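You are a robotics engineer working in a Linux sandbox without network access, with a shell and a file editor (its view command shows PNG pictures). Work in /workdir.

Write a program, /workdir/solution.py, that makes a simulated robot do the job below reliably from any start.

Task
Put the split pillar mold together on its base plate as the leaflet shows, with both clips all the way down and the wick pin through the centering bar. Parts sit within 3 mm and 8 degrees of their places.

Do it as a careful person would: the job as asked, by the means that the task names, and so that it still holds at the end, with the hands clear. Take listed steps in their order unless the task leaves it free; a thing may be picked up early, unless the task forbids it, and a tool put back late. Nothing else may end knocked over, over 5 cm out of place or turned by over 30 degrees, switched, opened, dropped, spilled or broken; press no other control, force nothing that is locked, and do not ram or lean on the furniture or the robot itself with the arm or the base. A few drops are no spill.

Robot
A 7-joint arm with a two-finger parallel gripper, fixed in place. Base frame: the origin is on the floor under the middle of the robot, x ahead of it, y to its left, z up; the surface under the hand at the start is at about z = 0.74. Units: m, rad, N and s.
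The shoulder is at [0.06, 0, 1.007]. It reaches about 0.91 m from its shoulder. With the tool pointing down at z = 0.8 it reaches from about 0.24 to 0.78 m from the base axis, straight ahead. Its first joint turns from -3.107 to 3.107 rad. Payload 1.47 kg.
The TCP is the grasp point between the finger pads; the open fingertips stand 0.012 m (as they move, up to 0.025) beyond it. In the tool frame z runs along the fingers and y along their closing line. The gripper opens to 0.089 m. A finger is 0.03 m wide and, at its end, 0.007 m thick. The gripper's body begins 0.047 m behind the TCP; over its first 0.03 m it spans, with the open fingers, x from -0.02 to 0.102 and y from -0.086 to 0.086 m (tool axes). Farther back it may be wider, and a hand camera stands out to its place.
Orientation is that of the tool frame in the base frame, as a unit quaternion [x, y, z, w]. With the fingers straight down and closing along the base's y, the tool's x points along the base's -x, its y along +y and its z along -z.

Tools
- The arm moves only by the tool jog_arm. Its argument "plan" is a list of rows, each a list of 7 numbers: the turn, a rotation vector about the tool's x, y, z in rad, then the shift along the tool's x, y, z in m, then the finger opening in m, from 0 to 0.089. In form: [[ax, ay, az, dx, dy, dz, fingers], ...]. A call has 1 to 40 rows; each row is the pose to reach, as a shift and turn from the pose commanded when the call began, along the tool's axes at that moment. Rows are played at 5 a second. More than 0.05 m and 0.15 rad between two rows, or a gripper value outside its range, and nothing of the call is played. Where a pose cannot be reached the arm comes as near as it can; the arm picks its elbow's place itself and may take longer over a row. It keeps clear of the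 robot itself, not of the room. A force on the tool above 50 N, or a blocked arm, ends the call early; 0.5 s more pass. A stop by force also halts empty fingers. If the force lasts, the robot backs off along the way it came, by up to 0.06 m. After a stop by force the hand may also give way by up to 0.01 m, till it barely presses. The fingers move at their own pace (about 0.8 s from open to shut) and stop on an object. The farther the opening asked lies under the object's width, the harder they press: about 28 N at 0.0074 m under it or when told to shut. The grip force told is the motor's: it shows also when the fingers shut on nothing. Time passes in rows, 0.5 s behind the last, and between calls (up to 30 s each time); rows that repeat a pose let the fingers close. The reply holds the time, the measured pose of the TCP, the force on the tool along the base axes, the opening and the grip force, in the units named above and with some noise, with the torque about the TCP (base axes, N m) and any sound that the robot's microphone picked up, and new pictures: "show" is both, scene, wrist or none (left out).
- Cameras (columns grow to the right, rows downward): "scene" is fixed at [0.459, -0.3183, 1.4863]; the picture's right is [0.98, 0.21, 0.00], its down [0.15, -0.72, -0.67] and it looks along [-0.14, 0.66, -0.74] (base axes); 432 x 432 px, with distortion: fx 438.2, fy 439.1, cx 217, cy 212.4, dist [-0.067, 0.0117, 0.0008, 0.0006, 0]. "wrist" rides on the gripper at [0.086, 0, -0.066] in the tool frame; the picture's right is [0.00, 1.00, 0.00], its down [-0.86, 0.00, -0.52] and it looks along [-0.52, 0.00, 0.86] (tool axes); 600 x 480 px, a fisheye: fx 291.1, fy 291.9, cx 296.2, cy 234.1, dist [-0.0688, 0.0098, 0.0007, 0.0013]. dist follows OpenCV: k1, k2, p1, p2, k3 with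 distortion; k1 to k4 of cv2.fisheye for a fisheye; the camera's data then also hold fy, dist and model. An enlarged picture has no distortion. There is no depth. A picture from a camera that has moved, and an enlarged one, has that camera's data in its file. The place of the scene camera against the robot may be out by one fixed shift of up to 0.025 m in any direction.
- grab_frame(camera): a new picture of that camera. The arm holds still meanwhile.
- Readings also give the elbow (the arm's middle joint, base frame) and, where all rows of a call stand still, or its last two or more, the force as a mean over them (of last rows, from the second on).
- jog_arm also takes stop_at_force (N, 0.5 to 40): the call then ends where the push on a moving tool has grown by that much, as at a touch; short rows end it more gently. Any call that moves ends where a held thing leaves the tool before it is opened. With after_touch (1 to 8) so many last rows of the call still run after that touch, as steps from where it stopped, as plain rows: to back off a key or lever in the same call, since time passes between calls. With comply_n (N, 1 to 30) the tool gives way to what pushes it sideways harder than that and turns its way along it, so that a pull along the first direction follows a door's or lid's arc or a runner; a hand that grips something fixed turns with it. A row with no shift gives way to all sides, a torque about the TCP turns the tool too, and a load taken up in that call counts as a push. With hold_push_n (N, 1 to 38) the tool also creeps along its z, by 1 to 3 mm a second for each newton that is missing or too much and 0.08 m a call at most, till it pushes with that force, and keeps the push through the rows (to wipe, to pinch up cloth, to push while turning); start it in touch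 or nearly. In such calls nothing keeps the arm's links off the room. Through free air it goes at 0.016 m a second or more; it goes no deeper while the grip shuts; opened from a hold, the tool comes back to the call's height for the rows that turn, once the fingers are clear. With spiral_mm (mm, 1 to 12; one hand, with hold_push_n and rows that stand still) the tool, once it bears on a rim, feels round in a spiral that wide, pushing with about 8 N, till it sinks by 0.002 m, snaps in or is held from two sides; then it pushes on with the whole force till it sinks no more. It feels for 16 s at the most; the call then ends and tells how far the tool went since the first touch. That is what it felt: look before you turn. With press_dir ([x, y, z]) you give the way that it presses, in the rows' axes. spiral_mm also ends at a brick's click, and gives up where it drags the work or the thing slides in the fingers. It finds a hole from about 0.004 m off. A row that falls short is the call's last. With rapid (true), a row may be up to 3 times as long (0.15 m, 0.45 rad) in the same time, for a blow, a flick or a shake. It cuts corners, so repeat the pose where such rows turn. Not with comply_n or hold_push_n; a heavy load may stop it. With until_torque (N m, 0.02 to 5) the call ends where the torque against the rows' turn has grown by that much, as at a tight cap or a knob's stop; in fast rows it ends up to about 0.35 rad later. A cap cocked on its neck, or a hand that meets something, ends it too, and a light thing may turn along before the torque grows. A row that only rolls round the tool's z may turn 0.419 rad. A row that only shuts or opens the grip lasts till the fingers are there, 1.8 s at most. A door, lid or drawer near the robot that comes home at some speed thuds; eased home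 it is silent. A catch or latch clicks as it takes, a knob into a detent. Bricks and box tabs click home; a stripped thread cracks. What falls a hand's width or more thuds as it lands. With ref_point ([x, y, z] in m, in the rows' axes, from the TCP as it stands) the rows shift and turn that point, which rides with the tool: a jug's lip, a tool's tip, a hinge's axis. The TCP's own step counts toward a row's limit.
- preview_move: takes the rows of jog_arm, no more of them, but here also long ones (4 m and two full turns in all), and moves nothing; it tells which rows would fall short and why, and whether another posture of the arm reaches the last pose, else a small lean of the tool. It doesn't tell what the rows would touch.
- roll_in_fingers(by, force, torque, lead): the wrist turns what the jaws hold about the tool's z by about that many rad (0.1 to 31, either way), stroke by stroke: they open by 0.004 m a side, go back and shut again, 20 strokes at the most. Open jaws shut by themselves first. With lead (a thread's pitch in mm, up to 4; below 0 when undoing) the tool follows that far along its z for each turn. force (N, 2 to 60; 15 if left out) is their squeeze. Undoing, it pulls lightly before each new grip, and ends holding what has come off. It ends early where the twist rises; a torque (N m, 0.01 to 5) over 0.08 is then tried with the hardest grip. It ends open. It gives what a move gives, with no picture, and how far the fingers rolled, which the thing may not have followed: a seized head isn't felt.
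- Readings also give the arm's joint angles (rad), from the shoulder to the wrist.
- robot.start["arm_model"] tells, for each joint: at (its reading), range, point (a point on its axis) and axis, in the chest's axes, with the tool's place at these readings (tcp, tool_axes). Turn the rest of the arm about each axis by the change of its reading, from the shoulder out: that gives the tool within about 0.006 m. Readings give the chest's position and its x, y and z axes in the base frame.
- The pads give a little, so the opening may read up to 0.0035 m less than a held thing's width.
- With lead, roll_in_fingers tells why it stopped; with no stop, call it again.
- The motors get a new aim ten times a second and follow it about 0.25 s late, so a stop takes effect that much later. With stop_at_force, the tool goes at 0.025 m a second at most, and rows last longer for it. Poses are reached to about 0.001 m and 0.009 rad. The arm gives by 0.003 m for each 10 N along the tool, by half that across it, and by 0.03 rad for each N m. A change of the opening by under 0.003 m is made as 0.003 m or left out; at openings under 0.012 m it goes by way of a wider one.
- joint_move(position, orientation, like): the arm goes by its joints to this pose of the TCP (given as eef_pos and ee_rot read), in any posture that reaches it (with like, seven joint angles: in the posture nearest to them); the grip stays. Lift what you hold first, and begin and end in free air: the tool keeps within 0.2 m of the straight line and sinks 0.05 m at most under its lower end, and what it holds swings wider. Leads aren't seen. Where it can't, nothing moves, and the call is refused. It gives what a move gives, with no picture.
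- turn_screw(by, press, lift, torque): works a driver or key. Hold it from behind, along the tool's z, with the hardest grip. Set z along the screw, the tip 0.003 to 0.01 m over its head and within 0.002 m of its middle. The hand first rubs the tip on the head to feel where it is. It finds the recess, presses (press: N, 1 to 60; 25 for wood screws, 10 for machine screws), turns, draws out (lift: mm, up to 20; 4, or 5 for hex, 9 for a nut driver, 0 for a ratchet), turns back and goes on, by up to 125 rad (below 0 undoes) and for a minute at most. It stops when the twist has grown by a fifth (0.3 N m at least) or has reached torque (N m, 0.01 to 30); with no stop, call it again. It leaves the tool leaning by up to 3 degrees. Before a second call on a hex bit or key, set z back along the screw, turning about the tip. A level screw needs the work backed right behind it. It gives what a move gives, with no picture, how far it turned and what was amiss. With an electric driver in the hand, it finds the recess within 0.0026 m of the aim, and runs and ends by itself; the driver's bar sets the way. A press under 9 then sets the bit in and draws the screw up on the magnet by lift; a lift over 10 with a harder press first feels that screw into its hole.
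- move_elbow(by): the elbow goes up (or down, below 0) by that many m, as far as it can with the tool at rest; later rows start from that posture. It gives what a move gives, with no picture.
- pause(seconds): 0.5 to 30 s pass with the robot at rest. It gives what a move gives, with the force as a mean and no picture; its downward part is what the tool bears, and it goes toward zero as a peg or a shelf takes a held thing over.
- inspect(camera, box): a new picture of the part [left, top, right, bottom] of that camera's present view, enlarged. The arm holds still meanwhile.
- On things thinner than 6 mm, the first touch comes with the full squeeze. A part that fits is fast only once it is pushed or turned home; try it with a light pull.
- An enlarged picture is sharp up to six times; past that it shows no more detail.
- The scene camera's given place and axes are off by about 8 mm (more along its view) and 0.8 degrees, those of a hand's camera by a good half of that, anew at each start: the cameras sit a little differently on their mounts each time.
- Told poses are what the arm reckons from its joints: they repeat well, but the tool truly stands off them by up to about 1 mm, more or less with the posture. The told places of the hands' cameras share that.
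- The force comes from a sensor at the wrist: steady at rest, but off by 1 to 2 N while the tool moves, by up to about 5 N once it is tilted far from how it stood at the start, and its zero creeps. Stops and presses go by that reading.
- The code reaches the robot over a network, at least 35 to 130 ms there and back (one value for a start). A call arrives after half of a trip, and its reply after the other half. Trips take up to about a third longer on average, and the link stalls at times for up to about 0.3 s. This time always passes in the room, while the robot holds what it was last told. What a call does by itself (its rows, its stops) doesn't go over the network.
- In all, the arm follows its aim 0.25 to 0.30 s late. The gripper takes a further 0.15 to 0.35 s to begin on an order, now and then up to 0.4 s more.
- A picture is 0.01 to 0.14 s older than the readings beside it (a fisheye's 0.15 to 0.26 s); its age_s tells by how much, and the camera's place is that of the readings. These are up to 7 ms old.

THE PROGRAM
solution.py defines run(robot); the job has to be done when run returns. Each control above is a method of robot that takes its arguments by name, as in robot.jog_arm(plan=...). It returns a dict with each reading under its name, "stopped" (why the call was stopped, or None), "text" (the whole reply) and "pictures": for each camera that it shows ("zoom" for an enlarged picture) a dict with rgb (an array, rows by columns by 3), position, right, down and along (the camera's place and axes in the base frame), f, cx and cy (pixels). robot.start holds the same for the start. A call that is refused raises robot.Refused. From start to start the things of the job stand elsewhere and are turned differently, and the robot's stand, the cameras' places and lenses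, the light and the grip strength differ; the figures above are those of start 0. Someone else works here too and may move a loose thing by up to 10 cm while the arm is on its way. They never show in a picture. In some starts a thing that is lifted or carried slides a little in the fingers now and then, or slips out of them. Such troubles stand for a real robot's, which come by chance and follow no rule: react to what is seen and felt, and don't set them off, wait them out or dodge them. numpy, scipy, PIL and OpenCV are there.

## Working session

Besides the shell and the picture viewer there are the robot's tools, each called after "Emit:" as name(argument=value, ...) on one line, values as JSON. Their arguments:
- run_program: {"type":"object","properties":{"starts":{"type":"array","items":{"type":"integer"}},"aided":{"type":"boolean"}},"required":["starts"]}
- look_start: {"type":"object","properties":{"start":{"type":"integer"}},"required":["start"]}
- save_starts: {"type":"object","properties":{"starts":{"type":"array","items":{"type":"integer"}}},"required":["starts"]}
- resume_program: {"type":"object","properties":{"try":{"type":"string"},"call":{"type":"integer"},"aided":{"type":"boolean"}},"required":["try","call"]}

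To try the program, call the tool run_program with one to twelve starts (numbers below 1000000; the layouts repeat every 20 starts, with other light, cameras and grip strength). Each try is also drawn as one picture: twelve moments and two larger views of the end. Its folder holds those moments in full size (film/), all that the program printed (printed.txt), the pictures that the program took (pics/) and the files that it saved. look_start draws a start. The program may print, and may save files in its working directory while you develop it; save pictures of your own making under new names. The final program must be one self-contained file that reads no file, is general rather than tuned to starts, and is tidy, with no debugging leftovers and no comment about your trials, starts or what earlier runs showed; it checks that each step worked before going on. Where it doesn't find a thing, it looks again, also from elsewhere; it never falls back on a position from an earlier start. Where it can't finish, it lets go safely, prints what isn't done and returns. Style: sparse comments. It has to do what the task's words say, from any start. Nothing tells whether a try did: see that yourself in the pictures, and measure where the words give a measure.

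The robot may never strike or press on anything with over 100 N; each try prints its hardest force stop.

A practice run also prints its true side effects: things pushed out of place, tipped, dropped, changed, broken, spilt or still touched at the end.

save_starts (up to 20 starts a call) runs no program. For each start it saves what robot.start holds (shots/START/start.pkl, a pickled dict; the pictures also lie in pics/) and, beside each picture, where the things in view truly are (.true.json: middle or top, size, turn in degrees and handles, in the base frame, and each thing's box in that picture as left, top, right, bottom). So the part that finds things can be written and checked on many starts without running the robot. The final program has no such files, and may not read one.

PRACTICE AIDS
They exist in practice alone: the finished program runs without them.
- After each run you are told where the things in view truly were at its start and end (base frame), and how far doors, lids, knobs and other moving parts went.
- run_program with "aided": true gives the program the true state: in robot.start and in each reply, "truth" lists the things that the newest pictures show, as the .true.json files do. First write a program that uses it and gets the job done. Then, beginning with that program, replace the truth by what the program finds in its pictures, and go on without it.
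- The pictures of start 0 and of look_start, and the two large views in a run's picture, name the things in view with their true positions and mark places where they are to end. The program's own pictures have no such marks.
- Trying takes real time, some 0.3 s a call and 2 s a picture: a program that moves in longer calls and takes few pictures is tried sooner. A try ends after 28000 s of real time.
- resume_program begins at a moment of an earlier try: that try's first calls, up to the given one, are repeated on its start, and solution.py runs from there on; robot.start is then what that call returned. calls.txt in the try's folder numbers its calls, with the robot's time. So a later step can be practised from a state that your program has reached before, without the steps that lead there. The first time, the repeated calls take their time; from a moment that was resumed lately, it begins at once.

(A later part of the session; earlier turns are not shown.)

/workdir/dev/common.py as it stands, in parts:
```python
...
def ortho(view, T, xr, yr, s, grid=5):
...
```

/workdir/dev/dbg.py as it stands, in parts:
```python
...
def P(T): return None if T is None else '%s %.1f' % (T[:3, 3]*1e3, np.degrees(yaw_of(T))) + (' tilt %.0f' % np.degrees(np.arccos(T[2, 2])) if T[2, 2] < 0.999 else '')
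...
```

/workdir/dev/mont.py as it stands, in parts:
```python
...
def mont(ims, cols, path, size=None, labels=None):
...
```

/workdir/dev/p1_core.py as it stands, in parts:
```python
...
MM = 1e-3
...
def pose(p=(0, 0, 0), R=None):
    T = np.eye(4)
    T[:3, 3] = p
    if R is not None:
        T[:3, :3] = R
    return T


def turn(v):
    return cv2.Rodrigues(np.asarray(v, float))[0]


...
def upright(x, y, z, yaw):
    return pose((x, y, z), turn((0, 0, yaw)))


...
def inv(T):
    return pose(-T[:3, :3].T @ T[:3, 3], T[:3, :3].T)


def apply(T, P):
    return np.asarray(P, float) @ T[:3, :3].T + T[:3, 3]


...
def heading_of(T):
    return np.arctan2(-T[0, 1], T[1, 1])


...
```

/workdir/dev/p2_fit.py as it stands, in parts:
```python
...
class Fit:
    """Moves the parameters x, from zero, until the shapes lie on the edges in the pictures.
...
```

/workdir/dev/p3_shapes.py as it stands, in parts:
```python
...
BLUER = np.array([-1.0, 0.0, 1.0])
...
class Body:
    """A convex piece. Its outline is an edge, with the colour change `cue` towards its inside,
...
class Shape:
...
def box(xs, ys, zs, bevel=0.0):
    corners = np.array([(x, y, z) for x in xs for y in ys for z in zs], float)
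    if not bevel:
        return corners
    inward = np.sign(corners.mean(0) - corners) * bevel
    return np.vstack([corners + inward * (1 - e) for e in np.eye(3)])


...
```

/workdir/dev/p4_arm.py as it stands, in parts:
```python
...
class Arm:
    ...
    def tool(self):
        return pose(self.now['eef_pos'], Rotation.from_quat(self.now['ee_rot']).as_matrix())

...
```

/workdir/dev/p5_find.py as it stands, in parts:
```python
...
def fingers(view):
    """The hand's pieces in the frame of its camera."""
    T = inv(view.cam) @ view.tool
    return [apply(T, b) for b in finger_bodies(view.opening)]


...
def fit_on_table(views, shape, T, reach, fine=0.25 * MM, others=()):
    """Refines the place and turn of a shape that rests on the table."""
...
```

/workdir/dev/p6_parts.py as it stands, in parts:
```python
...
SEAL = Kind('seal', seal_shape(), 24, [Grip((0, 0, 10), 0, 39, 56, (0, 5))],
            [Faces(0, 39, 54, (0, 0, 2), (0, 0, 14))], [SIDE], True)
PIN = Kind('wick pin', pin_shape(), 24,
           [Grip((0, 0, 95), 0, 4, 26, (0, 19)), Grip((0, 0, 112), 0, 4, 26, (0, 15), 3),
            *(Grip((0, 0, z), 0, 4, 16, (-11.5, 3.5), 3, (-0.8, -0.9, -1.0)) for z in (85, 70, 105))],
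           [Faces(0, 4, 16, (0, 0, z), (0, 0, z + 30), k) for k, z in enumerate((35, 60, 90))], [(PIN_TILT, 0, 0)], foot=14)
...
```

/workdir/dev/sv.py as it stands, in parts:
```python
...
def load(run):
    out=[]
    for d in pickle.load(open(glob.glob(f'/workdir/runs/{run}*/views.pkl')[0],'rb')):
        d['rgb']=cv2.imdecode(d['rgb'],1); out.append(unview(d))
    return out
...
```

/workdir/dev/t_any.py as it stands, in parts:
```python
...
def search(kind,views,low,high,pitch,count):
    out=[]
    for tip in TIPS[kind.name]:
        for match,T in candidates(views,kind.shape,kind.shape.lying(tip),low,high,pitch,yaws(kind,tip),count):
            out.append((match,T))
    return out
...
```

```bash
cd /workdir; for r in runs/032_start6* runs/033_start7* runs/034*; do echo -n "$r: "; awk '/choose ---- seal/{f=1} /choose ---- half/{f=0} f' $r/trace.txt | awk '/inspect_seat seal/{if(!s){s=1; sub(/.*True /,""); sub(/#.*/,""); printf "seal %s", $0}} /choose ---- wick/{w=1} w&&/see_held/&&!h{h=1; x=$0; sub(/.* at /,"",x); sub(/#.*/,"",x); printf " held %s", x} w&&/play False/{n++} /insert wick/{x=$0; sub(/.*short/,"",x); printf " n=%d short %s", n, x} /inspect_seat wick/{x=$0; sub(/.*True /,"",x); sub(/#.*/,"",x); printf " pin %s", x} END{print ""}'; done
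```

```text
runs/032_start60: seal [1.1 0.  2.4 0.1 0.6 0.1]  held [ -0.3  -0.  121.7] axis [-0.  -0.1] bias -0.8  n=1 short  0.1  pin [ 0.4 -0.   1.6  0.   0.1 -0. ] 
runs/032_start61: seal [-0.5  0.8  2.2 -0.5 -0.5  0.1]  held [  0.7   0.1 121.6] axis [-0.2 -0.1] bias -0.3  n=1 short  -0.2  pin [-0.1  0.   1.4  0.3  0.1 -0. ] 
runs/032_start62: seal [ 0.3  1.1  2.2 -0.9  0.1 -0. ]  held [  0.2  -0.  121.3] axis [-0.1  0. ] bias 0.0  n=1 short  0.2  pin [ 0.1  0.1  0.7 -0.2 -0.  -0.2] 
runs/032_start63: seal [ 1.2  0.5  2.2 -0.3  0.3  0.1]  held [ 14.6  -0.3 121. ] axis [-5.6 -0.1] bias -0.7  n=2 short  1.5  pin [ 0.5  0.4  1.4  0.  -0.3 -0.2] 
runs/032_start64: seal [ 1.5 -0.4  2.3  0.4  0.3 -0.1]  held [ -0.1   0.3 121.5] axis [-0.2  0.3] bias -0.8  n=1 short  1.0  pin [ 0.4 -0.2  1.7  0.3 -0.   0.1] 
runs/032_start65: seal [-0.7  0.9  2.6 -0.3  0.  -0. ]  held [ -1.1   0.5 121.6] axis [0.2 0.2] bias -1.7  n=1 short  1.2  pin [ 0.2 -0.3  2.6  0.1 -0.3  0.2] 
runs/032_start66: seal [ 1.3  0.3  2.7 -0.3  0.4  0. ]  held [ -0.3  -0.3 121.6] axis [ 0.1 -0.3] bias -1.2  n=1 short  0.9  pin [ 0.2 -0.1  2.7  0.2  0.4  0.2] 
runs/032_start67: seal [ 1.2 -0.1  2.6  0.2  0.6  0.1]  held [ -0.5  -0.  121.6] axis [0.1 0. ] bias -1.1  n=1 short  0.8  pin [ 0.3 -0.1  2.2  0.4  0.4  0.2] 
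runs/032_start68: seal [ 0.4  1.2  2.3 -0.2 -0.3  0.1]  held [ -0.3  -0.4 121.5] axis [ 0.  -0.1] bias -0.7  n=1 short  1.2  pin [ 0.   0.   0.5  0.1 -0.1 -0.3] 
runs/032_start69: seal [-0.4  1.   2.8 -0.2 -0.2 -0. ]  held [ -1.   -0.  121.4] axis [0.2 0. ] bias -0.9  n=1 short  0.5  pin [ 0.3  0.1 -0.   0.4  0.2 -0.3] 
runs/033_start70: seal [ 0.5  0.6  2.5 -0.2  0.2 -0.3]  held [  0.5   0.1 121.4] axis [-0.3 -0. ] bias -0.9  n=1 short  -0.1  pin [ 0.6  0.   1.4  0.1 -0.1  0.2] 
runs/033_start71: seal [-1.4  0.4  2.9  0.3 -0.8 -0. ]  held [ -0.4   0.  121.7] axis [-0. -0.] bias -1.0  n=1 short  0.2  pin [ 0.3 -0.   1.4  0.1  0.1  0.1] 
runs/033_start72: seal [ 1.2 -0.8  2.4  0.  -0.1 -0.3]  held [ -0.7   0.1 121.3] axis [0.2 0.1] bias 0.6  n=1 short  0.2  pin [ 0.6 -0.2  0.2  0.2  0.1 -0.2] 
runs/033_start73: seal [ 1.1 -0.4  2.3 -0.2  0.3 -0. ]  held [  0.   -0.3 121.6] axis [-0.1 -0.1] bias -0.8  n=1 short  0.9  pin [ 0.3 -0.2  1.7  0.1  0.3  0.1] 
runs/033_start74: seal [ 0.6  0.9  2.3 -1.3  0.2 -0. ]  held [ -0.7  -0.2 121.5] axis [ 0.  -0.1] bias -0.0  n=1 short  0.2  pin [ 0.2 -0.3 -0.4  0.1 -0.1 -0.1] 
runs/033_start75: seal [1.2 0.1 2.2 0.  0.4 0. ]  held [  0.1   0.1 121.3] axis [0.  0.1] bias -0.4  n=1 short  0.1  pin [ 0.1 -0.2  1.4  0.2  0.1  0.1] 
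runs/033_start76: seal [ 0.2 -1.1  2.7 -0.2  0.4  0.1]  held [ -0.1  -0.2 121.5] axis [ 0.1 -0.2] bias 0.8  n=1 short  0.4  pin [ 0.3 -0.2  0.3  0.4 -0.2 -0.2] 
runs/033_start77: seal [-1.1  0.1  2.9  0.3  0.3  0.2]  held [ -0.9  -0.2 120.9] axis [ 0.3 -0.4] bias 0.2  n=1 short  1.9  pin [-0.3 -0.2  2.4 -0.4  0.   0.2] 
runs/033_start78: seal [-0.8  0.7  2.4  0.  -0.5  0.1]  held [  0.6  -0.2 121.7] axis [-0.2 -0.2] bias -0.0 
runs/033_start79: seal [-0.1 -0.8  1.6  0.1 -0.3  0.1]  held [  0.    0.3 121.5] axis [0.  0.2] bias 0.1  n=1 short  0.1  pin [ 0.2 -0.2 -0.   0.   0.2 -0.2] 
runs/034_start61: seal [-0.4  0.4  1.7 -0.3 -0.3  0.1]  held [  0.6   0.2 100.1] axis [-0.2  0.2] bias 0.1  n=1 short  -0.1  pin [-0.   0.   1.2  0.5  0.  -0.2] 
runs/034_start63: seal [ 1.2  0.5  2.2 -0.4  0.1  0.2]  held [13.5 -1.3 98.8] axis [-5.9  0.3] bias -0.8  n=14 short  -0.2  pin [ 0.2  0.5  2.1 -0.1 -0.2 -0.4] 
runs/034_start68: seal [ 0.8 -1.1  3.1 -0.1  0.4  0.2]  held [ -0.7  -0.4 100.4] axis [ 0.  -0.3] bias -1.7  n=1 short  -0.1  pin [ 0.4 -0.7  2.7  0.1  0.1  0.1] 
runs/034_start78: seal [-1.1  0.7  2.6 -0.  -0.6  0.3]  held [  0.   -0.3 100.9] axis [ 0.1 -0.2] bias -0.4  n=1 short  1.6  pin [-0.1  0.1  1.8 -0.3  0.  -0.4] 
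```

```bash
cd /workdir; head -40 runs/034_start63/trace.txt | cut -c1-170; grep "see base" runs/034_start63/trace.txt | head -30 | cut -c1-120; cat dev/sv.py
```

```text
    3 jump None [1.66, -0.595, 0.051, 2.463, 0.01, 1.005, -0.895] [ 2.  -0.4  0.   2.4  0.   0.6 -0. ] None 
    1 travel TRAVEL FAILED [-155.4  406.5 1060. ] -62.1 tilt 149 None 
    5 jump None [1.74, -0.099, 0.087, 1.857, 0.007, 1.386, -0.005] [ 2.  -0.4  0.   2.4  0.   0.6 -0. ] None 
    5 travel TRAVEL FAILED [-155.4  406.5 1060. ] -62.1 tilt 149 None 
   23 detect base plate [374.2 421.4 740. ] 160.1 
   23 calibrate [-4.4  3.4  6.5 -4.7 -1.8 13.7  2.2  1.2 -3. ] #16 0.76/1228 
   41 detect seal [131.6 482.1 740. ] -3.7 
   41 detect wick pin [587.7 472.2 754. ] 1.1 
   41 detect half [647.5 257.8 740. ] 115.4 
   41 detect half [265.2 615.2 740. ] -70.7 
   41 detect clip [420.8 256.  740. ] -53.9 
   41 detect clip [223.8 556.8 740. ] -167.4 
   41 detect collar [113.6 619.4 740. ] 0.2 
   41 detect centering bar [482.7 317.3 740. ] 129.4 
   41 choose ---- seal seat cost 0.0 lean 0.0 -> 0.0 
   57 play True z 0.8209 F [0.0, 0.2, -0.5] o 0.0561   
   64 see seal True [131.4 483.  740. ] -14.4 #17 0.64/98 0.75/98 
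   64 play True z 0.7933 F [0.0, 0.0, -0.4] o 0.0561   
   66 see seal True [131.5 483.1 740. ] -11.9 #18 0.62/99 0.69/99 
   67 play True z 0.7691 F [0.4, 0.0, -0.5] o 0.0561   
   71 see_held True o 0.0387 at [ 0.2 -1.  29.4] axis [ 0.2 -0.1] bias 0.5 #19 0.81/70 
   41 pick o 0.0387 
   73 route z 0.791..0.804 n 13 
   76 see_held True o 0.0387 at [ 0.1 -1.  29.5] axis [ 0.5 -0.1] bias 0.2 #20 0.84/70 
   76 see base plate True [370.4 425.9 740. ] 160.6 #21 0.78/102 0.78/102 
   79 see_held True o 0.0387 at [ 0.1 -1.  29.5] axis [ 0.6 -0.1] bias 0.3 #22 0.84/70 
   79 see base plate True [369.9 426.  740. ] 160.6 #23 0.81/107 0.81/107 
   80 play False z 0.7844 F [0.7, 0.5, -0.5] o 0.0387 stopped in row 12: the force on the tool changed by as much as was ask  
   79 touch_down 0.0 0.0 -> 1.9 
   73 insert seal short 1.9 
   89 play False z 0.7964 F [0.3, -0.2, 0.2] o 0.0201 stopped in row 10: the force on the tool changed by as much as was ask  
   89 push F [-0.8 -1.9 17.6] 
   86 press press seal 0.1 
  111 see base plate True [369.8 425.7 740. ] 160.4 #24 0.71/160 0.71/160 
  110 inspect_seat seal True [ 1.2  0.5  2.2 -0.4  0.1  0.2] #25 0.87/98 0.87/98 
   73 place ok 
  111 choose ---- wick pin seat cost 1.2 lean 6.0 -> 6.0 
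  117 play True z 0.9504 F [0.3, 0.2, -0.6] o 0.0255   
  119 see wick pin True [586.7 471.1 754. ] 4.5 #26 0.74/163 0.74/164 
  119 play True z 0.9232 F [0.3, -0.1, -0.5] o 0.0255   
   76 see base plate True [370.4 425.9 740. ] 160.6 #21 0.78/102 0.78/102 
   79 see base plate True [369.9 426.  740. ] 160.6 #23 0.81/107 0.81/107 
  111 see base plate True [369.8 425.7 740. ] 160.4 #24 0.71/160 0.71/160 
  134 see base plate True [369.5 424.5 740. ] 160.5 #30 0.65/140 0.65/140 
  137 see base plate True [369.3 424.5 740. ] 160.5 #32 0.67/140 0.67/140 
  144 see base plate True [369.2 424.  740. ] 160.4 #34 0.67/141 0.67/141 
  152 see base plate True [369.3 424.1 740. ] 160.4 #36 0.67/141 0.67/141 
  160 see base plate True [369.2 424.3 740. ] 160.4 #38 0.67/141 0.67/141 
  168 see base plate True [369.3 424.1 740. ] 160.4 #40 0.67/141 0.67/141 
  175 see base plate True [369.6 424.2 740. ] 160.4 #42 0.67/141 0.67/141 
  183 see base plate True [369.4 424.1 740. ] 160.4 #44 0.68/140 0.68/140 
  191 see base plate True [369.4 424.2 740. ] 160.5 #46 0.66/141 0.66/141 
  199 see base plate True [369.5 424.4 740. ] 160.5 #48 0.67/140 0.67/140 
  206 see base plate True [369.5 424.6 740. ] 160.5 #50 0.67/140 0.67/140 
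  233 see base plate True [369.5 424.7 740. ] 160.5 #51 0.77/144 0.77/144 
  234 see base plate True [369.4 424.5 740. ] 160.5 #52 0.77/144 0.77/144 
  353 see base plate True [369.2 425.7 740. ] 160.6 #72 0.60/134 0.60/134 
  356 see base plate True [369.1 425.8 740. ] 160.6 #74 0.50/143 0.50/143 
  363 see base plate True [369.  425.8 740. ] 160.5 #76 0.49/143 0.49/143 
  371 see base plate True [369.1 425.6 740. ] 160.4 #78 0.49/143 0.49/143 
  383 see base plate True [369.4 426.7 740. ] 160.8 #79 0.62/128 0.62/128 
  407 see base plate True [370.3 425.2 740. ] 160.4 #85 0.75/39 0.75/39 
  410 see base plate True [369.7 425.2 740. ] 160.5 #87 0.74/105 0.74/105 
  422 see base plate True [370. 425. 740.] 160.6 #88 0.62/141 0.62/141 
  453 see base plate True [369.5 424.7 740. ] 160.5 #93 0.77/117 0.77/117 
  454 see base plate True [369.5 424.7 740. ] 160.5 #94 0.77/117 0.77/117 
  457 see base plate True [369.1 424.7 740. ] 160.5 #96 0.74/129 0.74/129 
  462 see base plate True [369.8 424.9 740. ] 160.5 #98 0.80/128 0.80/128 
  463 see base plate True [369.8 424.8 740. ] 160.5 #100 0.80/129 0.80/129 
  516 see base plate True [369.5 425.  740. ] 160.3 #112 0.77/42 0.76/42 
# show views of a run: sv.py run n1 n2 ... [m]
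from common import *
def load(run):
    out=[]
    for d in pickle.load(open(glob.glob(f'/workdir/runs/{run}*/views.pkl')[0],'rb')):
        d['rgb']=cv2.imdecode(d['rgb'],1); out.append(unview(d))
    return out
if __name__=='__main__':
    V=load(sys.argv[1]); marks='m' in sys.argv; ims=[]
    for n in sys.argv[2:]:
        if n=='m': continue
        v=V[int(n)]; im=v.rgb.copy()
        if marks and getattr(v,'marks',None):
            s,uv,h=max(v.marks,key=lambda m:m[0])
            for p,q in zip(uv,h): cv2.circle(im,(int(p[0]*16),int(p[1]*16)),20,(0,255,0) if q>0.3 else (255,0,255),-1,cv2.LINE_AA,4)
        cv2.putText(im,n,(5,25),0,0.8,(255,255,0),2); ims.append(im)
    mont(ims,min(len(ims),3),'/workdir/view/a.png',(400,400))
```

```bash
cd /workdir/dev; cat > /tmp/big.py <<'EOF'
import sys
from sv import *
V=load(sys.argv[1]); ims=[]
for n in sys.argv[2:]:
    v=V[int(n)]; im=cv2.resize(v.rgb,None,fx=1.3,fy=1.3,interpolation=cv2.INTER_CUBIC)
    s,uv,h=max(v.marks,key=lambda m:m[0])
    for p,q in zip((uv+.5)*1.3-.5,h): cv2.circle(im,(int(p[0]*16),int(p[1]*16)),18,(0,255,0) if q>0.3 else (255,0,255),-1,cv2.LINE_AA,4)
    ims.append(im); print(v.rgb.shape)
mont(ims,2,'/workdir/view/a.png',(780,780))
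EOF
PYTHONPATH=. python3 /tmp/big.py 034_start63 35 36; grep calibrate ../runs/032_start63/trace.txt
```

```text
   21 calibrate [-4.4  3.   5.2 -4.1 -2.5 13.1 -0.6  0.1 -3.6] #16 0.72/1218 Traceback (most recent call last):
  File "/tmp/big.py", line 2, in <module>
    from sv import *
  File "/workdir/dev/sv.py", line 2, in <module>
    from common import *
  File "/workdir/dev/common.py", line 2, in <module>
    for _f in sorted(glob.glob('/workdir/dev/p[0-9]_*.py')): exec(compile(open(_f).read(), _f, 'exec'))
                                                             ~~~~^^^^^^^^^^^^^^^^^^^^^^^^^^^^^^^^^^^^^^
  File "/workdir/dev/p1_core.py", line 5, in <module>
    import cv2
ModuleNotFoundError: No module named 'cv2'
```

View /workdir/view/a.png

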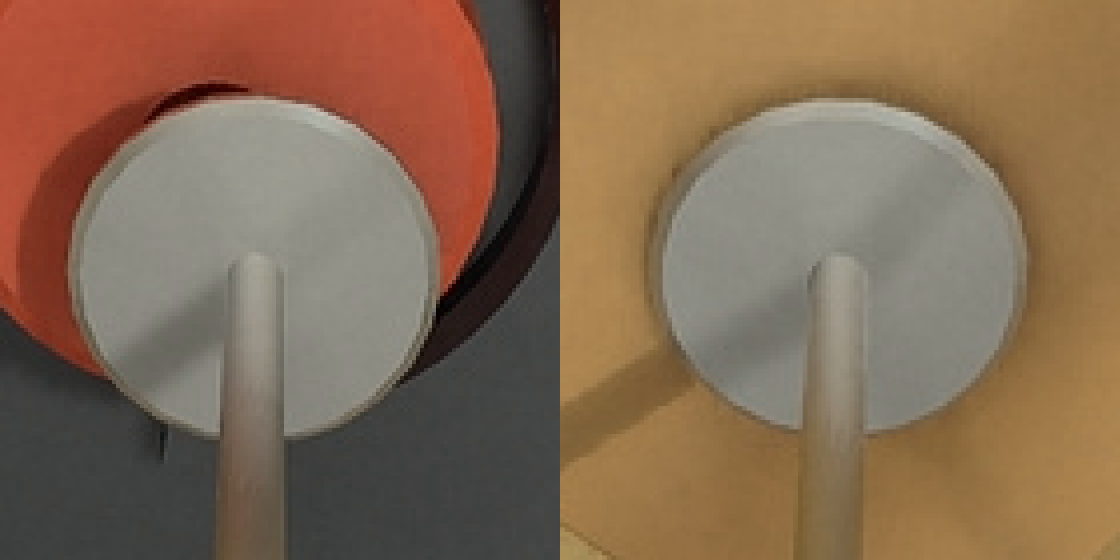

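```bash
cd /workdir/dev; cp /tmp/big.py big.py; python3 big.py 034_start63 35 36
```

```text
(600, 600, 3)
(600, 600, 3)
```

View /workdir/view/a.png

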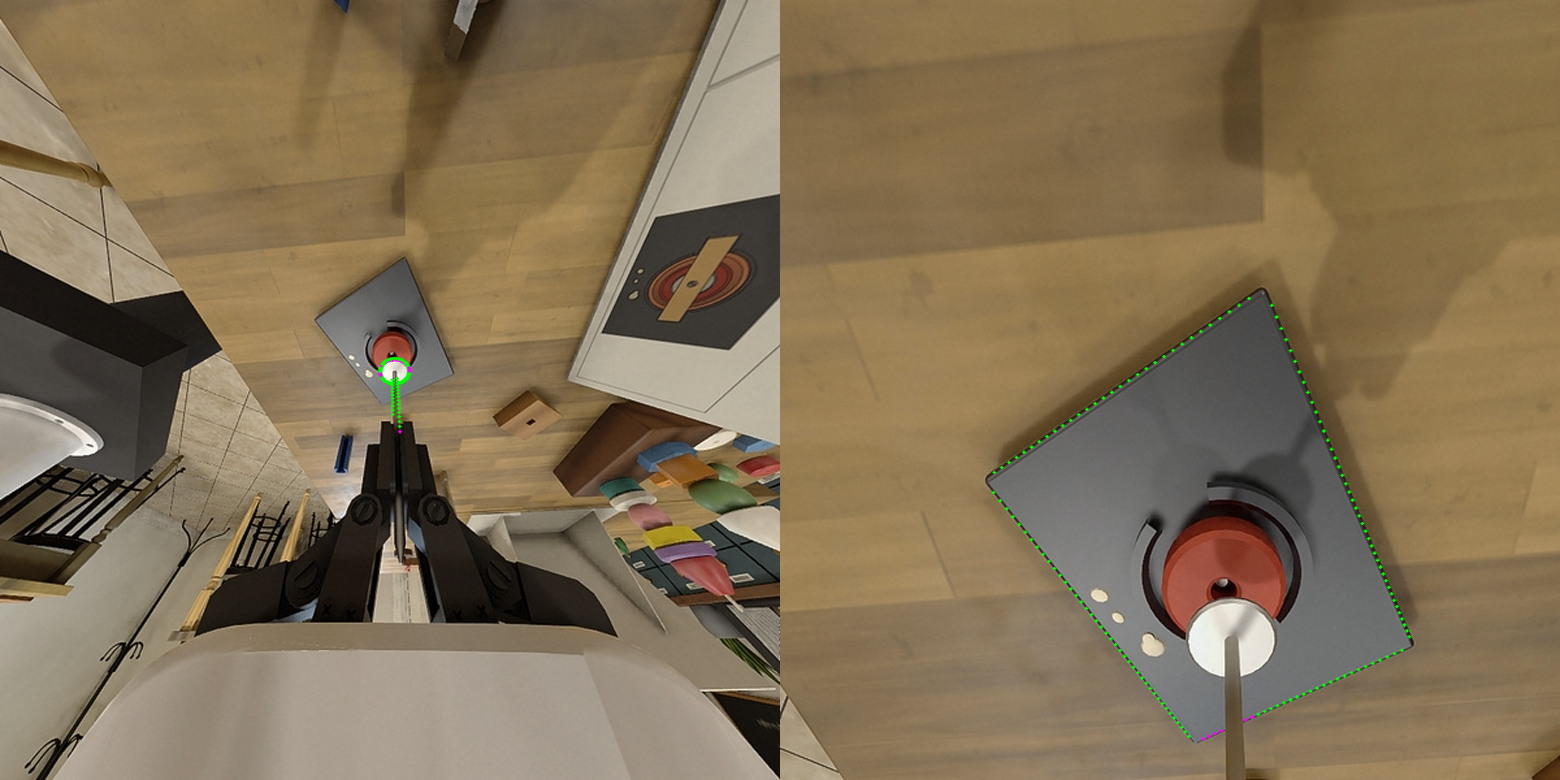

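```bash
cd /workdir/dev; sed -n 1,60p p5_find.py; cat common.py
cat > t_plate.py <<'EOF'
import re, sys
from sv import *
from multiprocessing import Pool
def variant(zb, inset=0.0):
    top = np.vstack([box((-64.35, 64.35), (-49.5, 49.5), (11.8,)), box((-63.15, 63.15), (-48.3, 48.3), (13,))] + ([] if zb is None else [box((-64.35+inset, 64.35-inset), (-49.5+inset, 49.5-inset), (zb,))]))
    straight = lambda P, way: (np.abs(P[:, 0]) < 0.061) | (np.abs(P[:, 1]) < 0.046)
    return Shape([Body(top, BLUER, where=straight)], [], 3)
VAR = [variant(None), variant(9), variant(6), variant(3), variant(1)]
def one(run):
    V = load(run); out = []
    for line in open(glob.glob(f'/workdir/runs/{run}*/trace.txt')[0]):
        if 'choose ---- half' in line: break
        m = re.search(r'see base plate True \[(.*?)\] (\S+) #(\d+)', line)
        if m:
            p = np.array(m[1].split(), float) * MM; T = upright(*p, np.radians(float(m[2]))); v = V[int(m[3])]
            fits = [fit_on_table([v], s, T, 3 * MM) for s in VAR]
            out.append([np.r_[f.pose[:2, 3] * 1e3, f.score] for f in fits])
    return np.array(out)
if __name__ == '__main__':
    runs = [r.split('/')[-1] for r in sorted(glob.glob('/workdir/runs/03[234]_*'))]
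    with Pool(2) as p: R = p.map(one, runs)
    np.set_printoptions(precision=2, suppress=True, linewidth=200)
    for r, a in zip(runs, R): print(r, len(a), a[..., 2].mean(0), np.linalg.norm(a[..., :2] - a[..., :2].mean(0), axis=-1).max(0))
    print(np.mean([a[..., 2].mean(0) for a in R], 0), np.mean([np.linalg.norm(a[..., :2] - a[..., :2].mean(0), axis=-1).max(0) for a in R], 0))
EOF
python3 t_plate.py
```

```text
# ---------------------------------------------------------------- finding things on the table

def fingers(view):
    """The hand's pieces in the frame of its camera."""
    T = inv(view.cam) @ view.tool
    return [apply(T, b) for b in finger_bodies(view.opening)]


def from_above(view, X, Y, z, pitch):
    """The picture laid on a grid at the height z, and where it shows anything."""
    mask = np.ones((view.h, view.w), np.uint8)
    for corners in fingers(view):
        outline = cv2.convexHull(np.clip(view.pixels(corners), -5000, 5000).astype(np.int32))
        cv2.fillConvexPoly(mask, outline, 0)
    mask = cv2.erode(mask, np.ones((int(0.04 * view.f[0]),) * 2, np.uint8))
    mask[:3] = mask[-3:] = mask[:, :3] = mask[:, -3:] = 0
    uv = view.project(np.stack([X, Y, np.full_like(X, z)], -1)).astype(np.float32)
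    blur = max(0.3, 0.4 * pitch * view.f[0] / (view.cam[2, 3] - z))
    rgb = cv2.remap(cv2.GaussianBlur(view.rgb.astype(np.float32), (0, 0), blur), uv, None, cv2.INTER_LINEAR)
    return rgb, cv2.remap(mask, uv, None, cv2.INTER_NEAREST) > 0


class Grid:
    def __init__(self, low, high, pitch):
        self.low, self.pitch = np.asarray(low[:2]), pitch
        self.X, self.Y = np.meshgrid(np.arange(low[0], high[0], pitch), np.arange(low[1], high[1], pitch))

    def layers(self, views, z):
        """For each view: the part of the grid that it covers, its picture there, and where that is valid."""
        for view in views:
            rays = (box((0, view.w), (0, view.h), (0,))[:, :2] - view.c) / view.f
            rays = np.c_[rays, np.ones(4)] @ view.cam[:3, :3].T
            hits = view.cam[:3, 3] + rays * (z - view.cam[2, 3]) / np.minimum(rays[:, 2:], -0.2)
            (x0, y0), (x1, y1) = np.maximum(self.cell([hits.min(0), hits.max(0)]), 0)
            area = np.s_[y0:y1, x0:x1]
            if min(self.X[area].shape) > 8:
                yield (area, *from_above(view, self.X[area], self.Y[area], z, self.pitch))

    def cell(self, P):
        return np.round((np.asarray(P)[..., :2] - self.low) / self.pitch).astype(int)

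    def read(self, values, P):
        i, j = np.clip(self.cell(P), 0, np.array(values.shape[::-1]) - 1).T
        return values[j, i]


def extent(views):
    eyes = np.array([v.cam[:3, 3] for v in views])
    return eyes.min(0) - 0.35, eyes.max(0) + 0.35


def edge_strength(rgb, cue, directions):
    """For each direction, how clearly the colour changes by `cue` that way."""
    colour = np.log(cv2.GaussianBlur(rgb, (0, 0), 0.6) + 12)
    gx, gy = (cv2.Sobel(colour, cv2.CV_32F, *d) / 3 for d in ((1, 0), (0, 1)))
    if cue.any():
        g = gx @ cue + 1j * (gy @ cue)
    else:
import pickle, glob, os, sys, json, time
for _f in sorted(glob.glob('/workdir/dev/p[0-9]_*.py')): exec(compile(open(_f).read(), _f, 'exec'))
from mont import mont
np.set_printoptions(precision=3, suppress=True, linewidth=170)
def oldview(r, key='zoom'):
    return View(r[key], pose(r['p'], r['R']), r.get('opening', 0.089))
def draw(fit, i, img=None):
    e = fit.edges[i]; im = e.view.rgb.copy() if img is None else img
    if e.count:
        for uv, h in zip(e.uv, fit.hits[i]):
            cv2.circle(im, (int(uv[0]*16), int(uv[1]*16)), 20, (0,255,0) if h > 0.3 else (255,0,255), -1, cv2.LINE_AA, 4)
    return im
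def ortho(view, T, xr, yr, s, grid=5):
    xs=np.arange(xr[0],xr[1],1/s); ys=np.arange(yr[1],yr[0],-1/s)
    X,Y=np.meshgrid(xs,ys)
    im=view.sample(view.project(apply(T,np.stack([X,Y,0*X],-1)*MM))).clip(0,255).astype(np.uint8)
    if grid:
      for x in range(int(np.ceil(xr[0]/grid))*grid,int(xr[1]),grid):
        u=int(round((x-xr[0])*s)); cv2.putText(im,str(x),(u-8,12),0,0.35,(255,255,0),1)
        for y in range(int(np.ceil(yr[0]/grid))*grid,int(yr[1]),grid):
            v=int(round((yr[1]-y)*s)); cv2.circle(im,(u,v),1,(0,255,0),-1); cv2.putText(im,str(y),(0,v+4),0,0.35,(255,255,0),1)
    return im
def unview(d):
    v = View.__new__(View); v.__dict__.update(d); return v
def truthpose(t):
    T = upright(t['centre'][0], t['centre'][1], t['foot_top_z'][0], np.radians(t['yaw']))
    return T @ pose((0, -0.012, 0)) if t['name'] == 'mold half' else T
def survey(k):
    D = pickle.load(open(glob.glob(f'/workdir/runs/01[01]_start{k}/log.pkl')[0], 'rb'))
    return [unview(r['v']) for r in D['log'] if r['tag'] == 'survey'], [unview(r['v']) for r in D['log'] if r['tag'] == 'calib'], D['things'], D['mount']
032_start60 6 [0.77 0.77 0.67 0.61 0.6 ] [0.3  0.42 0.49 0.55 0.61]
032_start61 6 [0.71 0.73 0.64 0.57 0.56] [0.41 0.23 0.83 1.49 1.91]
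032_start62 6 [0.71 0.75 0.74 0.69 0.66] [0.23 0.22 0.35 0.53 0.61]
032_start63 7 [0.69 0.73 0.77 0.78 0.78] [1.04 0.72 0.57 0.75 0.94]
032_start64 6 [0.7  0.68 0.65 0.64 0.63] [0.51 0.75 1.05 1.38 1.61]
032_start65 6 [0.71 0.71 0.66 0.62 0.6 ] [0.92 0.94 1.07 1.28 1.44]
032_start66 6 [0.69 0.73 0.77 0.79 0.78] [0.29 0.33 0.39 0.45 0.47]
032_start67 6 [0.68 0.76 0.76 0.67 0.62] [0.95 0.88 0.76 0.66 0.62]
032_start68 6 [0.65 0.7  0.73 0.72 0.69] [0.3  0.36 0.46 0.65 0.76]
032_start69 6 [0.68 0.72 0.74 0.74 0.72] [0.42 0.49 0.59 0.67 0.75]
033_start70 6 [0.81 0.77 0.7  0.67 0.65] [0.28 0.48 0.79 1.05 1.23]
033_start71 6 [0.72 0.73 0.71 0.7  0.69] [0.43 0.75 1.15 1.6  1.92]
033_start72 6 [0.75 0.75 0.69 0.65 0.63] [0.45 0.71 1.02 1.35 1.58]
033_start73 6 [0.75 0.78 0.76 0.72 0.7 ] [0.93 0.8  0.7  0.68 0.75]
033_start74 6 [0.71 0.73 0.64 0.57 0.56] [0.39 0.21 0.37 1.   1.7 ]
033_start75 6 [0.78 0.76 0.67 0.61 0.6 ] [0.2  0.13 0.19 0.26 0.32]
033_start76 6 [0.66 0.71 0.76 0.76 0.74] [0.75 1.13 1.52 1.88 2.14]
033_start77 6 [0.75 0.74 0.71 0.66 0.63] [1.08 1.25 1.45 1.76 1.93]
033_start78 14 [0.77 0.77 0.75 0.73 0.71] [0.55 0.67 0.86 1.11 1.27]
033_start79 6 [0.68 0.67 0.66 0.65 0.65] [0.29 0.34 0.43 0.54 0.62]
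034_start61 6 [0.72 0.71 0.63 0.57 0.55] [0.91 0.63 0.44 0.94 1.25]
034_start63 21 [0.64 0.65 0.66 0.62 0.62] [1.79 2.11 2.82 3.8  4.12]
034_start68 6 [0.65 0.69 0.74 0.77 0.76] [0.21 0.25 0.35 0.46 0.54]
034_start78 10 [0.58 0.54 0.49 0.46 0.43] [1.23 2.88 1.82 1.63 2.09]
[0.71 0.72 0.7  0.66 0.65] [0.62 0.74 0.85 1.1  1.3 ]
```

```bash
cd /workdir/dev; sed -n 60,181p p5_find.py | grep -n -A22 "^def slid\|^def fit_on_table" | head -50
cat > t_seal.py <<'EOF'
import re, sys
from sv import *
from multiprocessing import Pool
def one(run):
    V = load(run); out = []; on = False; held = None
    for line in open(glob.glob(f'/workdir/runs/{run}*/trace.txt')[0]):
        if 'choose ---- half' in line: break
        if 'choose ---- wick' in line: on = True
        m = re.search(r'see_held True .* at \[(.*?)\] axis \[(.*?)\]', line)
        if m:
            a = np.radians(np.array(m[2].split(), float)); z = np.r_[a, -np.sqrt(1 - a @ a)]
            x = np.cross((0, 1, 0), z); x /= np.linalg.norm(x)
            held = pose(np.array(m[1].split(), float) * MM, np.stack([x, np.cross(z, x), z], 1))
        if 'insert wick' in line: held = None
        m = re.search(r'see base plate True \[(.*?)\] (\S+) #(\d+)', line)
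        if m and on and held is not None:
            p = np.array(m[1].split(), float) * MM; T = upright(*p, np.radians(float(m[2]))); v = V[int(m[3])]
            S = T @ pose((0, 0, 0.013))
            f = fit_on_table([v], SEAL.shape, S, 2 * MM, others=[apply(v.tool @ held, b.corners) for b in PIN.shape.bodies])
            d = turn((0, 0, -heading_of(v.tool))) @ (f.pose - S)[:3, 3] * 1e3
            out.append('(%.1f %.1f | %.2f/%d)' % (d[0], d[1], f.score, f.count))
    return out
if __name__ == '__main__':
    runs = [r.split('/')[-1] for r in sorted(glob.glob('/workdir/runs/03[234]_*'))]
    with Pool(2) as p: R = p.map(one, runs)
    for r, a in zip(runs, R): print(r, *a[:4], '..', *a[4:][-3:])
EOF
python3 t_seal.py
```

```text
51:def slid(T, x):
52-    """The pose T after a shift and a turn on the table."""
53-    return pose(T[:3, 3] + (x[0], x[1], 0), turn((0, 0, x[2])) @ T[:3, :3])
54-
55-
56:def fit_on_table(views, shape, T, reach, fine=0.25 * MM, others=()):
57-    """Refines the place and turn of a shape that rests on the table."""
58-    blockers = [fingers(v) + [apply(inv(v.cam), b) for b in others] for v in views]
59-    fit = Fit(lambda x: [(v, shape, inv(v.cam) @ slid(T, x), b) for v, b in zip(views, blockers)],
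60-              [2 * reach, 2 * reach, 0.2], reach, fine)
61-    fit.pose = slid(T, fit.x)
62-    return fit
63-
64-
65-def fit_freely(views, shape, T, reach, fine=0.25 * MM):
66-    """Refines the whole pose of a shape."""
67-    at = lambda x: about(apply(T, shape.middle), nudge(x)) @ T
68-    blockers = [fingers(v) for v in views]
69-    fit = Fit(lambda x: [(v, shape, inv(v.cam) @ at(x), b) for v, b in zip(views, blockers)],
70-              [2 * reach] * 3 + [0.3] * 3, reach, fine)
71-    fit.pose = at(fit.x)
72-    return fit
73-
74-
75-class Ground:
76-    """A map of the bench: where it begins, as seen from the robot, and where unknown things may stand on it."""
77-
78-    def __init__(self, views, low, high):
032_start60 (0.2 -0.6 | 0.63/66) (0.1 -0.6 | 0.63/58) ..
032_start61 (0.4 -0.4 | 0.61/69) (0.3 -0.5 | 0.64/58) ..
032_start62 (0.0 0.4 | 0.53/65) (-0.3 0.5 | 0.60/58) ..
032_start63 (0.2 0.6 | 0.65/61) (0.2 0.6 | 0.67/58) (0.2 0.6 | 0.67/59) ..
032_start64 (-0.5 -0.3 | 0.56/68) (-0.5 -0.4 | 0.56/58) ..
032_start65 (0.5 -0.5 | 0.58/67) (0.5 -0.5 | 0.54/58) ..
032_start66 (0.3 -0.6 | 0.62/67) (0.3 -0.6 | 0.63/58) ..
032_start67 (0.2 -0.5 | 0.61/67) (0.0 -0.4 | 0.60/58) ..
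032_start68 (-1.0 0.4 | 0.69/59) (-1.0 0.5 | 0.67/59) ..
032_start69 (-0.1 0.3 | 0.61/68) (-0.3 0.4 | 0.67/58) ..
033_start70 (-0.1 -0.7 | 0.59/66) (-0.1 -0.8 | 0.57/59) ..
033_start71 (0.4 -0.1 | 0.63/68) (0.3 -0.3 | 0.61/58) ..
033_start72 (-0.2 0.5 | 0.68/68) (-0.4 0.6 | 0.74/58) ..
033_start73 (-0.1 -0.4 | 0.61/69) (-0.2 -0.4 | 0.60/58) ..
033_start74 (-0.8 0.3 | 0.70/69) (-0.8 0.4 | 0.73/58) ..
033_start75 (0.1 -0.5 | 0.61/65) (-0.0 -0.6 | 0.59/58) ..
033_start76 (0.0 0.4 | 0.70/65) (0.0 0.3 | 0.73/58) ..
033_start77 (0.3 -0.1 | 0.62/57) (0.3 -0.1 | 0.58/59) ..
033_start78 (0.0 -0.5 | 0.63/59) (-0.0 -0.5 | 0.64/58) (0.0 -0.5 | 0.65/58) (0.0 -0.4 | 0.65/58) .. (0.0 -0.5 | 0.65/59) (-0.0 -0.5 | 0.66/58) (0.0 -0.4 | 0.65/58)
033_start79 (-0.8 0.7 | 0.68/69) (-0.7 0.7 | 0.68/58) ..
034_start61 (0.0 -0.4 | 0.65/74) (-0.1 -0.4 | 0.66/72) ..
034_start63 (-0.8 0.8 | 0.65/69) (-0.6 0.7 | 0.63/68) (-0.6 0.7 | 0.66/72) (-0.7 0.7 | 0.67/73) .. (2.0 -0.0 | 0.52/100) (2.1 -0.1 | 0.52/100) (2.0 0.0 | 0.52/100)
034_start68 (0.1 -0.5 | 0.56/70) (0.2 -0.5 | 0.58/68) ..
034_start78 (-0.3 -0.2 | 0.56/98) (-0.3 -0.2 | 0.54/98) (1.1 -0.4 | 0.53/99) (1.4 0.6 | 0.50/99) .. (0.5 0.5 | 0.55/100) (0.9 0.7 | 0.48/99)
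```

```bash
cd /workdir/dev; cat > t_pin2.py <<'EOF'
from sv import *
V = load('034_start63')
a = np.radians([-5.8, -0.1]); z = np.r_[a, -np.sqrt(1 - a @ a)]
x = np.cross((0, 1, 0), z); x /= np.linalg.norm(x)
held = pose(np.array([13.6, -1., 101.]) * MM, np.stack([x, np.cross(z, x), z], 1))
ims = []
for n in (35, 36):
    v = V[n]; print(v.f, v.c, v.tool[:3, 3], v.cam[:3, 3])
    W = v.tool @ held
    print('pin', W[:3, 3] * 1e3, W[:3, 2])
    f = Fit(lambda x: [(v, PIN.shape, inv(v.cam) @ v.tool @ pose(x) @ held, fingers(v))], [0.002, 0.002, 0.0002], 4 * MM)
    print(f.x * 1e3, f.score)
    im = ortho(v, W @ pose((0, 0, 0.01)), (-25, 25), (-25, 25), 12, 0)
    cv2.circle(im, (300, 300), 13 * 12, (0, 255, 0), 1); ims.append(im)
    S = upright(0.3693, 0.4241, 0.74 + 0.029, 0)
    im = ortho(v, pose(S[:3, 3], W[:3, :3]), (-25, 25), (-25, 25), 12, 0)
    cv2.circle(im, (300, 300), int(18.25 * 12), (0, 255, 0), 1); cv2.circle(im, (300, 300), int(4.25 * 12), (0, 255, 0), 1); ims.append(im)
mont(ims, 4, '/workdir/view/a.png', (400, 400))
EOF
python3 t_pin2.py
```

```text
[139.9 139.9] [299.8 299.8] [0.372 0.422 0.89 ] [0.311 0.483 0.935]
pin [370.954 425.127 788.439] [-0.021 -0.015  1.   ]
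[-0.001 -0.007 -0.002] 0.6282109159263594
[429.2 429.2] [336.  534.9] [0.372 0.422 0.89 ] [0.311 0.483 0.935]
pin [370.954 425.127 788.439] [-0.021 -0.015  1.   ]
[-0.022  0.202 -0.046] 0.7255081007471179
```

View /workdir/view/a.png

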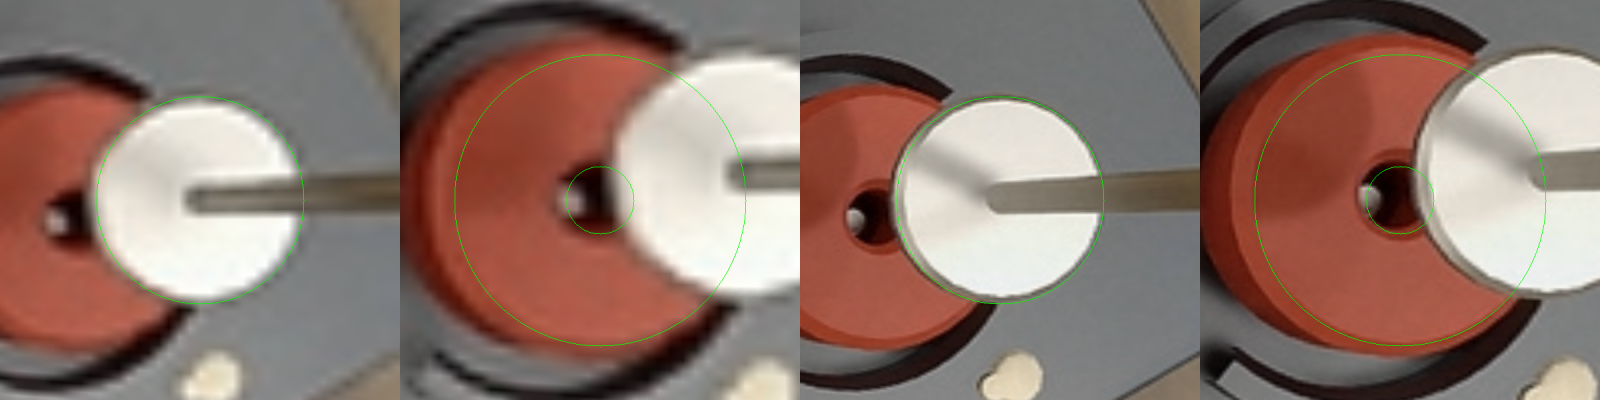

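```bash
cd /workdir/dev; cat > t_track.py <<'EOF'
import re, sys
from sv import *
def one(run):
    V = pickle.load(open(glob.glob(f'/workdir/runs/{run}*/views.pkl')[0],'rb')); out = []; kind = None; done = False
    for line in open(glob.glob(f'/workdir/runs/{run}*/trace.txt')[0]):
        m = re.search(r'choose ---- (\w+)', line)
        if m: kind = m[1]; done = False; last = None
        m = re.search(r'see_held True .* at \[(.*?)\] axis \[(.*?)\]', line)
        if m:
            a = np.radians(np.array(m[2].split(), float)); z = np.r_[a, -np.sqrt(max(0, 1 - a @ a))]; foot = np.array(m[1].split(), float) * MM
        m = re.search(r'see base plate True \[(.*?)\] (\S+) #(\d+)', line)
        if m and kind and not done:
            last = np.array(m[1].split(), float) * MM, V[int(m[3])]['tool']
        if 'play False' in line and kind and last and not done:
            done = True
            p, T = last
            if kind in ('seal', 'wick', 'collar', 'centering'):
                d = turn((0, 0, -heading_of(T))) @ (apply(T, foot) - p) * 1e3; t = np.degrees(turn((0, 0, -heading_of(T))) @ T[:3, :3] @ z)
                out.append('%s (%4.1f %4.1f | %4.1f %4.1f)' % (kind[:3], d[0], d[1], t[0], t[1]))
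    return out
for r in sorted(glob.glob('/workdir/runs/03[234]_*')):
    r = r.split('/')[-1]; print(r, *one(r))
EOF
python3 t_track.py; grep -n "" /workdir/runs/034_start63/calls.txt | sed -n 70,100p | cut -c1-260
```

```text
032_start60 sea ( 0.0 -0.1 |  0.0  0.1) wic (-0.1  0.4 | -0.1 -0.2) col (-0.1 -0.4 |  0.3  0.1) cen ( 0.1 -0.5 | -0.1 -0.1)
032_start61 sea ( 0.1 -0.0 | -0.3 -0.0) wic ( 0.3 -0.3 | -0.2 -0.2) col (-0.5 -0.1 |  0.3  0.1) cen (-0.4 -0.2 | -0.2  0.1)
032_start62 sea ( 0.2 -0.3 | -0.3 -0.2) wic ( 0.4  0.0 |  0.1 -0.2) col ( 0.7  0.1 | -0.0  0.1) cen (-0.2 -0.7 | -0.1 -0.1)
032_start63 sea (-0.2 -0.1 | -0.4  0.0) wic ( 0.5 -0.3 | -0.1  0.1) col ( 0.1  0.1 | -0.0  0.2) cen ( 0.4  0.5 | -0.1  0.0)
032_start64 sea (-0.4 -0.1 |  0.0 -0.2) wic (-0.2  1.0 |  0.1 -0.0) col (-0.4  0.1 | -0.2  0.2) cen (-1.1  0.4 | -0.3 -0.2)
032_start65 sea (-0.0 -0.3 | -0.2 -0.1) wic (-1.1  0.2 |  0.2  0.1) col (-0.3  0.1 |  0.2 -0.1) cen ( 0.1 -0.5 |  0.1  0.2)
032_start66 sea ( 0.3  0.1 | -0.3 -0.2) wic (-0.3  0.4 |  0.2 -0.1) col ( 0.7  0.7 | -0.1  0.1) cen ( 0.5 -0.6 | -0.1  0.0)
032_start67 sea ( 0.1 -0.2 | -0.3 -0.1) wic (-0.4  0.2 | -0.0 -0.3) col ( 1.0  0.2 |  0.3  0.1) cen (-0.4  0.5 |  0.1 -0.2)
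032_start68 sea ( 0.7  0.5 | -0.2 -0.0) wic ( 0.2 -0.3 | -0.1  0.2) col (-0.2  0.2 |  0.2 -0.3) cen ( 0.1  0.3 |  0.2  0.0)
032_start69 sea ( 0.0  0.1 |  0.0 -0.2) wic (-0.6  0.3 |  0.2 -0.1) col ( 0.3  0.1 |  0.1 -0.3) cen ( 0.0 -0.1 |  0.1  0.1)
033_start70 sea ( 0.1 -0.2 | -0.3 -0.1) wic (-0.3  0.3 |  0.0  0.0) col (-0.4 -0.3 | -0.1 -0.2) cen ( 0.7  0.2 | -0.7 -0.0)
033_start71 sea ( 0.1 -0.3 | -0.2 -0.1) wic ( 0.7  0.1 |  0.0  0.0) col (-0.3  0.4 | -0.1 -0.1) cen (-0.0  0.2 |  0.2 -0.2)
033_start72 sea ( 0.3 -0.1 | -0.2 -0.2) wic (-0.1 -0.3 | -0.1 -0.1) col (-0.5  0.3 |  0.1 -0.2) cen ( 0.1  0.6 | -0.0  0.2)
033_start73 sea ( 0.5 -0.2 | -0.4 -0.0) wic (-0.4  1.2 |  0.3  0.0) col (-0.1  0.1 | -0.1 -0.1) cen (-0.1  0.1 |  0.1  0.3)
033_start74 sea (-0.1 -0.1 |  0.0 -0.0) wic (-0.2  0.2 |  0.1 -0.0) col ( 0.2 -0.1 |  0.2 -0.1) cen ( 0.4  0.1 | -0.7 -0.2)
033_start75 sea (-0.1 -0.2 | -0.2  0.0) wic (-0.2  0.0 | -0.0  0.0) col (-0.2  0.8 |  0.3 -0.1) cen ( 0.3  0.1 | -0.1  0.4)
033_start76 sea ( 0.3 -0.4 | -0.0  0.1) wic (-0.1 -0.2 |  0.2  0.2) col (-0.5  0.2 |  0.5 -0.0) cen (-0.3  0.3 | -0.2 -0.1)
033_start77 sea ( 0.2  0.1 |  0.0 -0.1) wic (-0.6  1.0 |  0.4  0.7) col (-0.0 -0.2 |  0.1 -0.1) cen (-0.0 -0.4 |  0.1 -0.2)
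033_start78 sea ( 0.2 -0.7 | -0.2  0.2) wic ( 0.1  1.8 | -0.0 -1.0)
033_start79 sea ( 0.3  0.3 | -0.2 -0.1) wic ( 0.0 -0.6 |  0.0  0.1) col ( 0.3 -0.6 | -0.1  0.1) cen ( 0.2  0.1 | -0.2  0.2)
034_start61 sea (-0.1  0.1 | -0.2  0.2) wic ( 0.8 -0.2 | -0.2  0.1) col ( 0.3 -0.2 |  0.3 -0.1) cen ( 0.0  0.5 | -0.1  0.2)
034_start63 sea (-0.2  0.5 | -0.0 -0.1) wic ( 0.2  2.8 | -0.3 -1.8) wic ( 0.0 -0.4 |  0.2  0.4) col ( 0.5  0.4 | -0.2 -0.2) cen ( 0.2  0.5 | -0.0 -0.2)
034_start68 sea ( 0.2  0.3 | -0.4 -0.1) wic ( 0.3 -0.2 | -0.4  0.2) col (-0.4 -0.1 |  0.2  0.1) cen (-0.1  0.1 |  0.1 -0.1)
034_start78 sea (-0.2 -0.0 | -0.1  0.3) wic (-0.6  0.5 |  0.2 -0.0) col (-0.5  0.1 | -0.0 -0.1) cen ( 0.3  1.6 | -0.1  0.1)
70:70 94.8 s jog_arm
71:71 95.8 s jog_arm
72:72 96.9 s jog_arm
73:73 97.9 s jog_arm
74:74 98.9 s jog_arm
75:75 99.9 s jog_arm
76:76 101.0 s jog_arm
77:77 102.0 s jog_arm
78:78 103.0 s jog_arm
79:79 104.0 s jog_arm
80:80 105.1 s jog_arm
81:81 106.7 s jog_arm
82:82 108.1 s jog_arm
83:83 110.1 s jog_arm
84:84 111.2 s jog_arm
85:85 111.2 s inspect
86:86 111.3 s inspect
87:87 113.7 s jog_arm
88:88 117.4 s joint_move
89:89 119.2 s jog_arm
90:90 119.3 s inspect
91:91 121.6 s jog_arm
92:92 121.7 s inspect
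93:93 122.8 s jog_arm
94:94 127.0 s jog_arm
95:95 129.0 s jog_arm
96:96 129.1 s inspect
97:97 130.8 s jog_arm
98:98 134.4 s jog_arm
99:99 134.5 s inspect
100:100 134.6 s inspect
```

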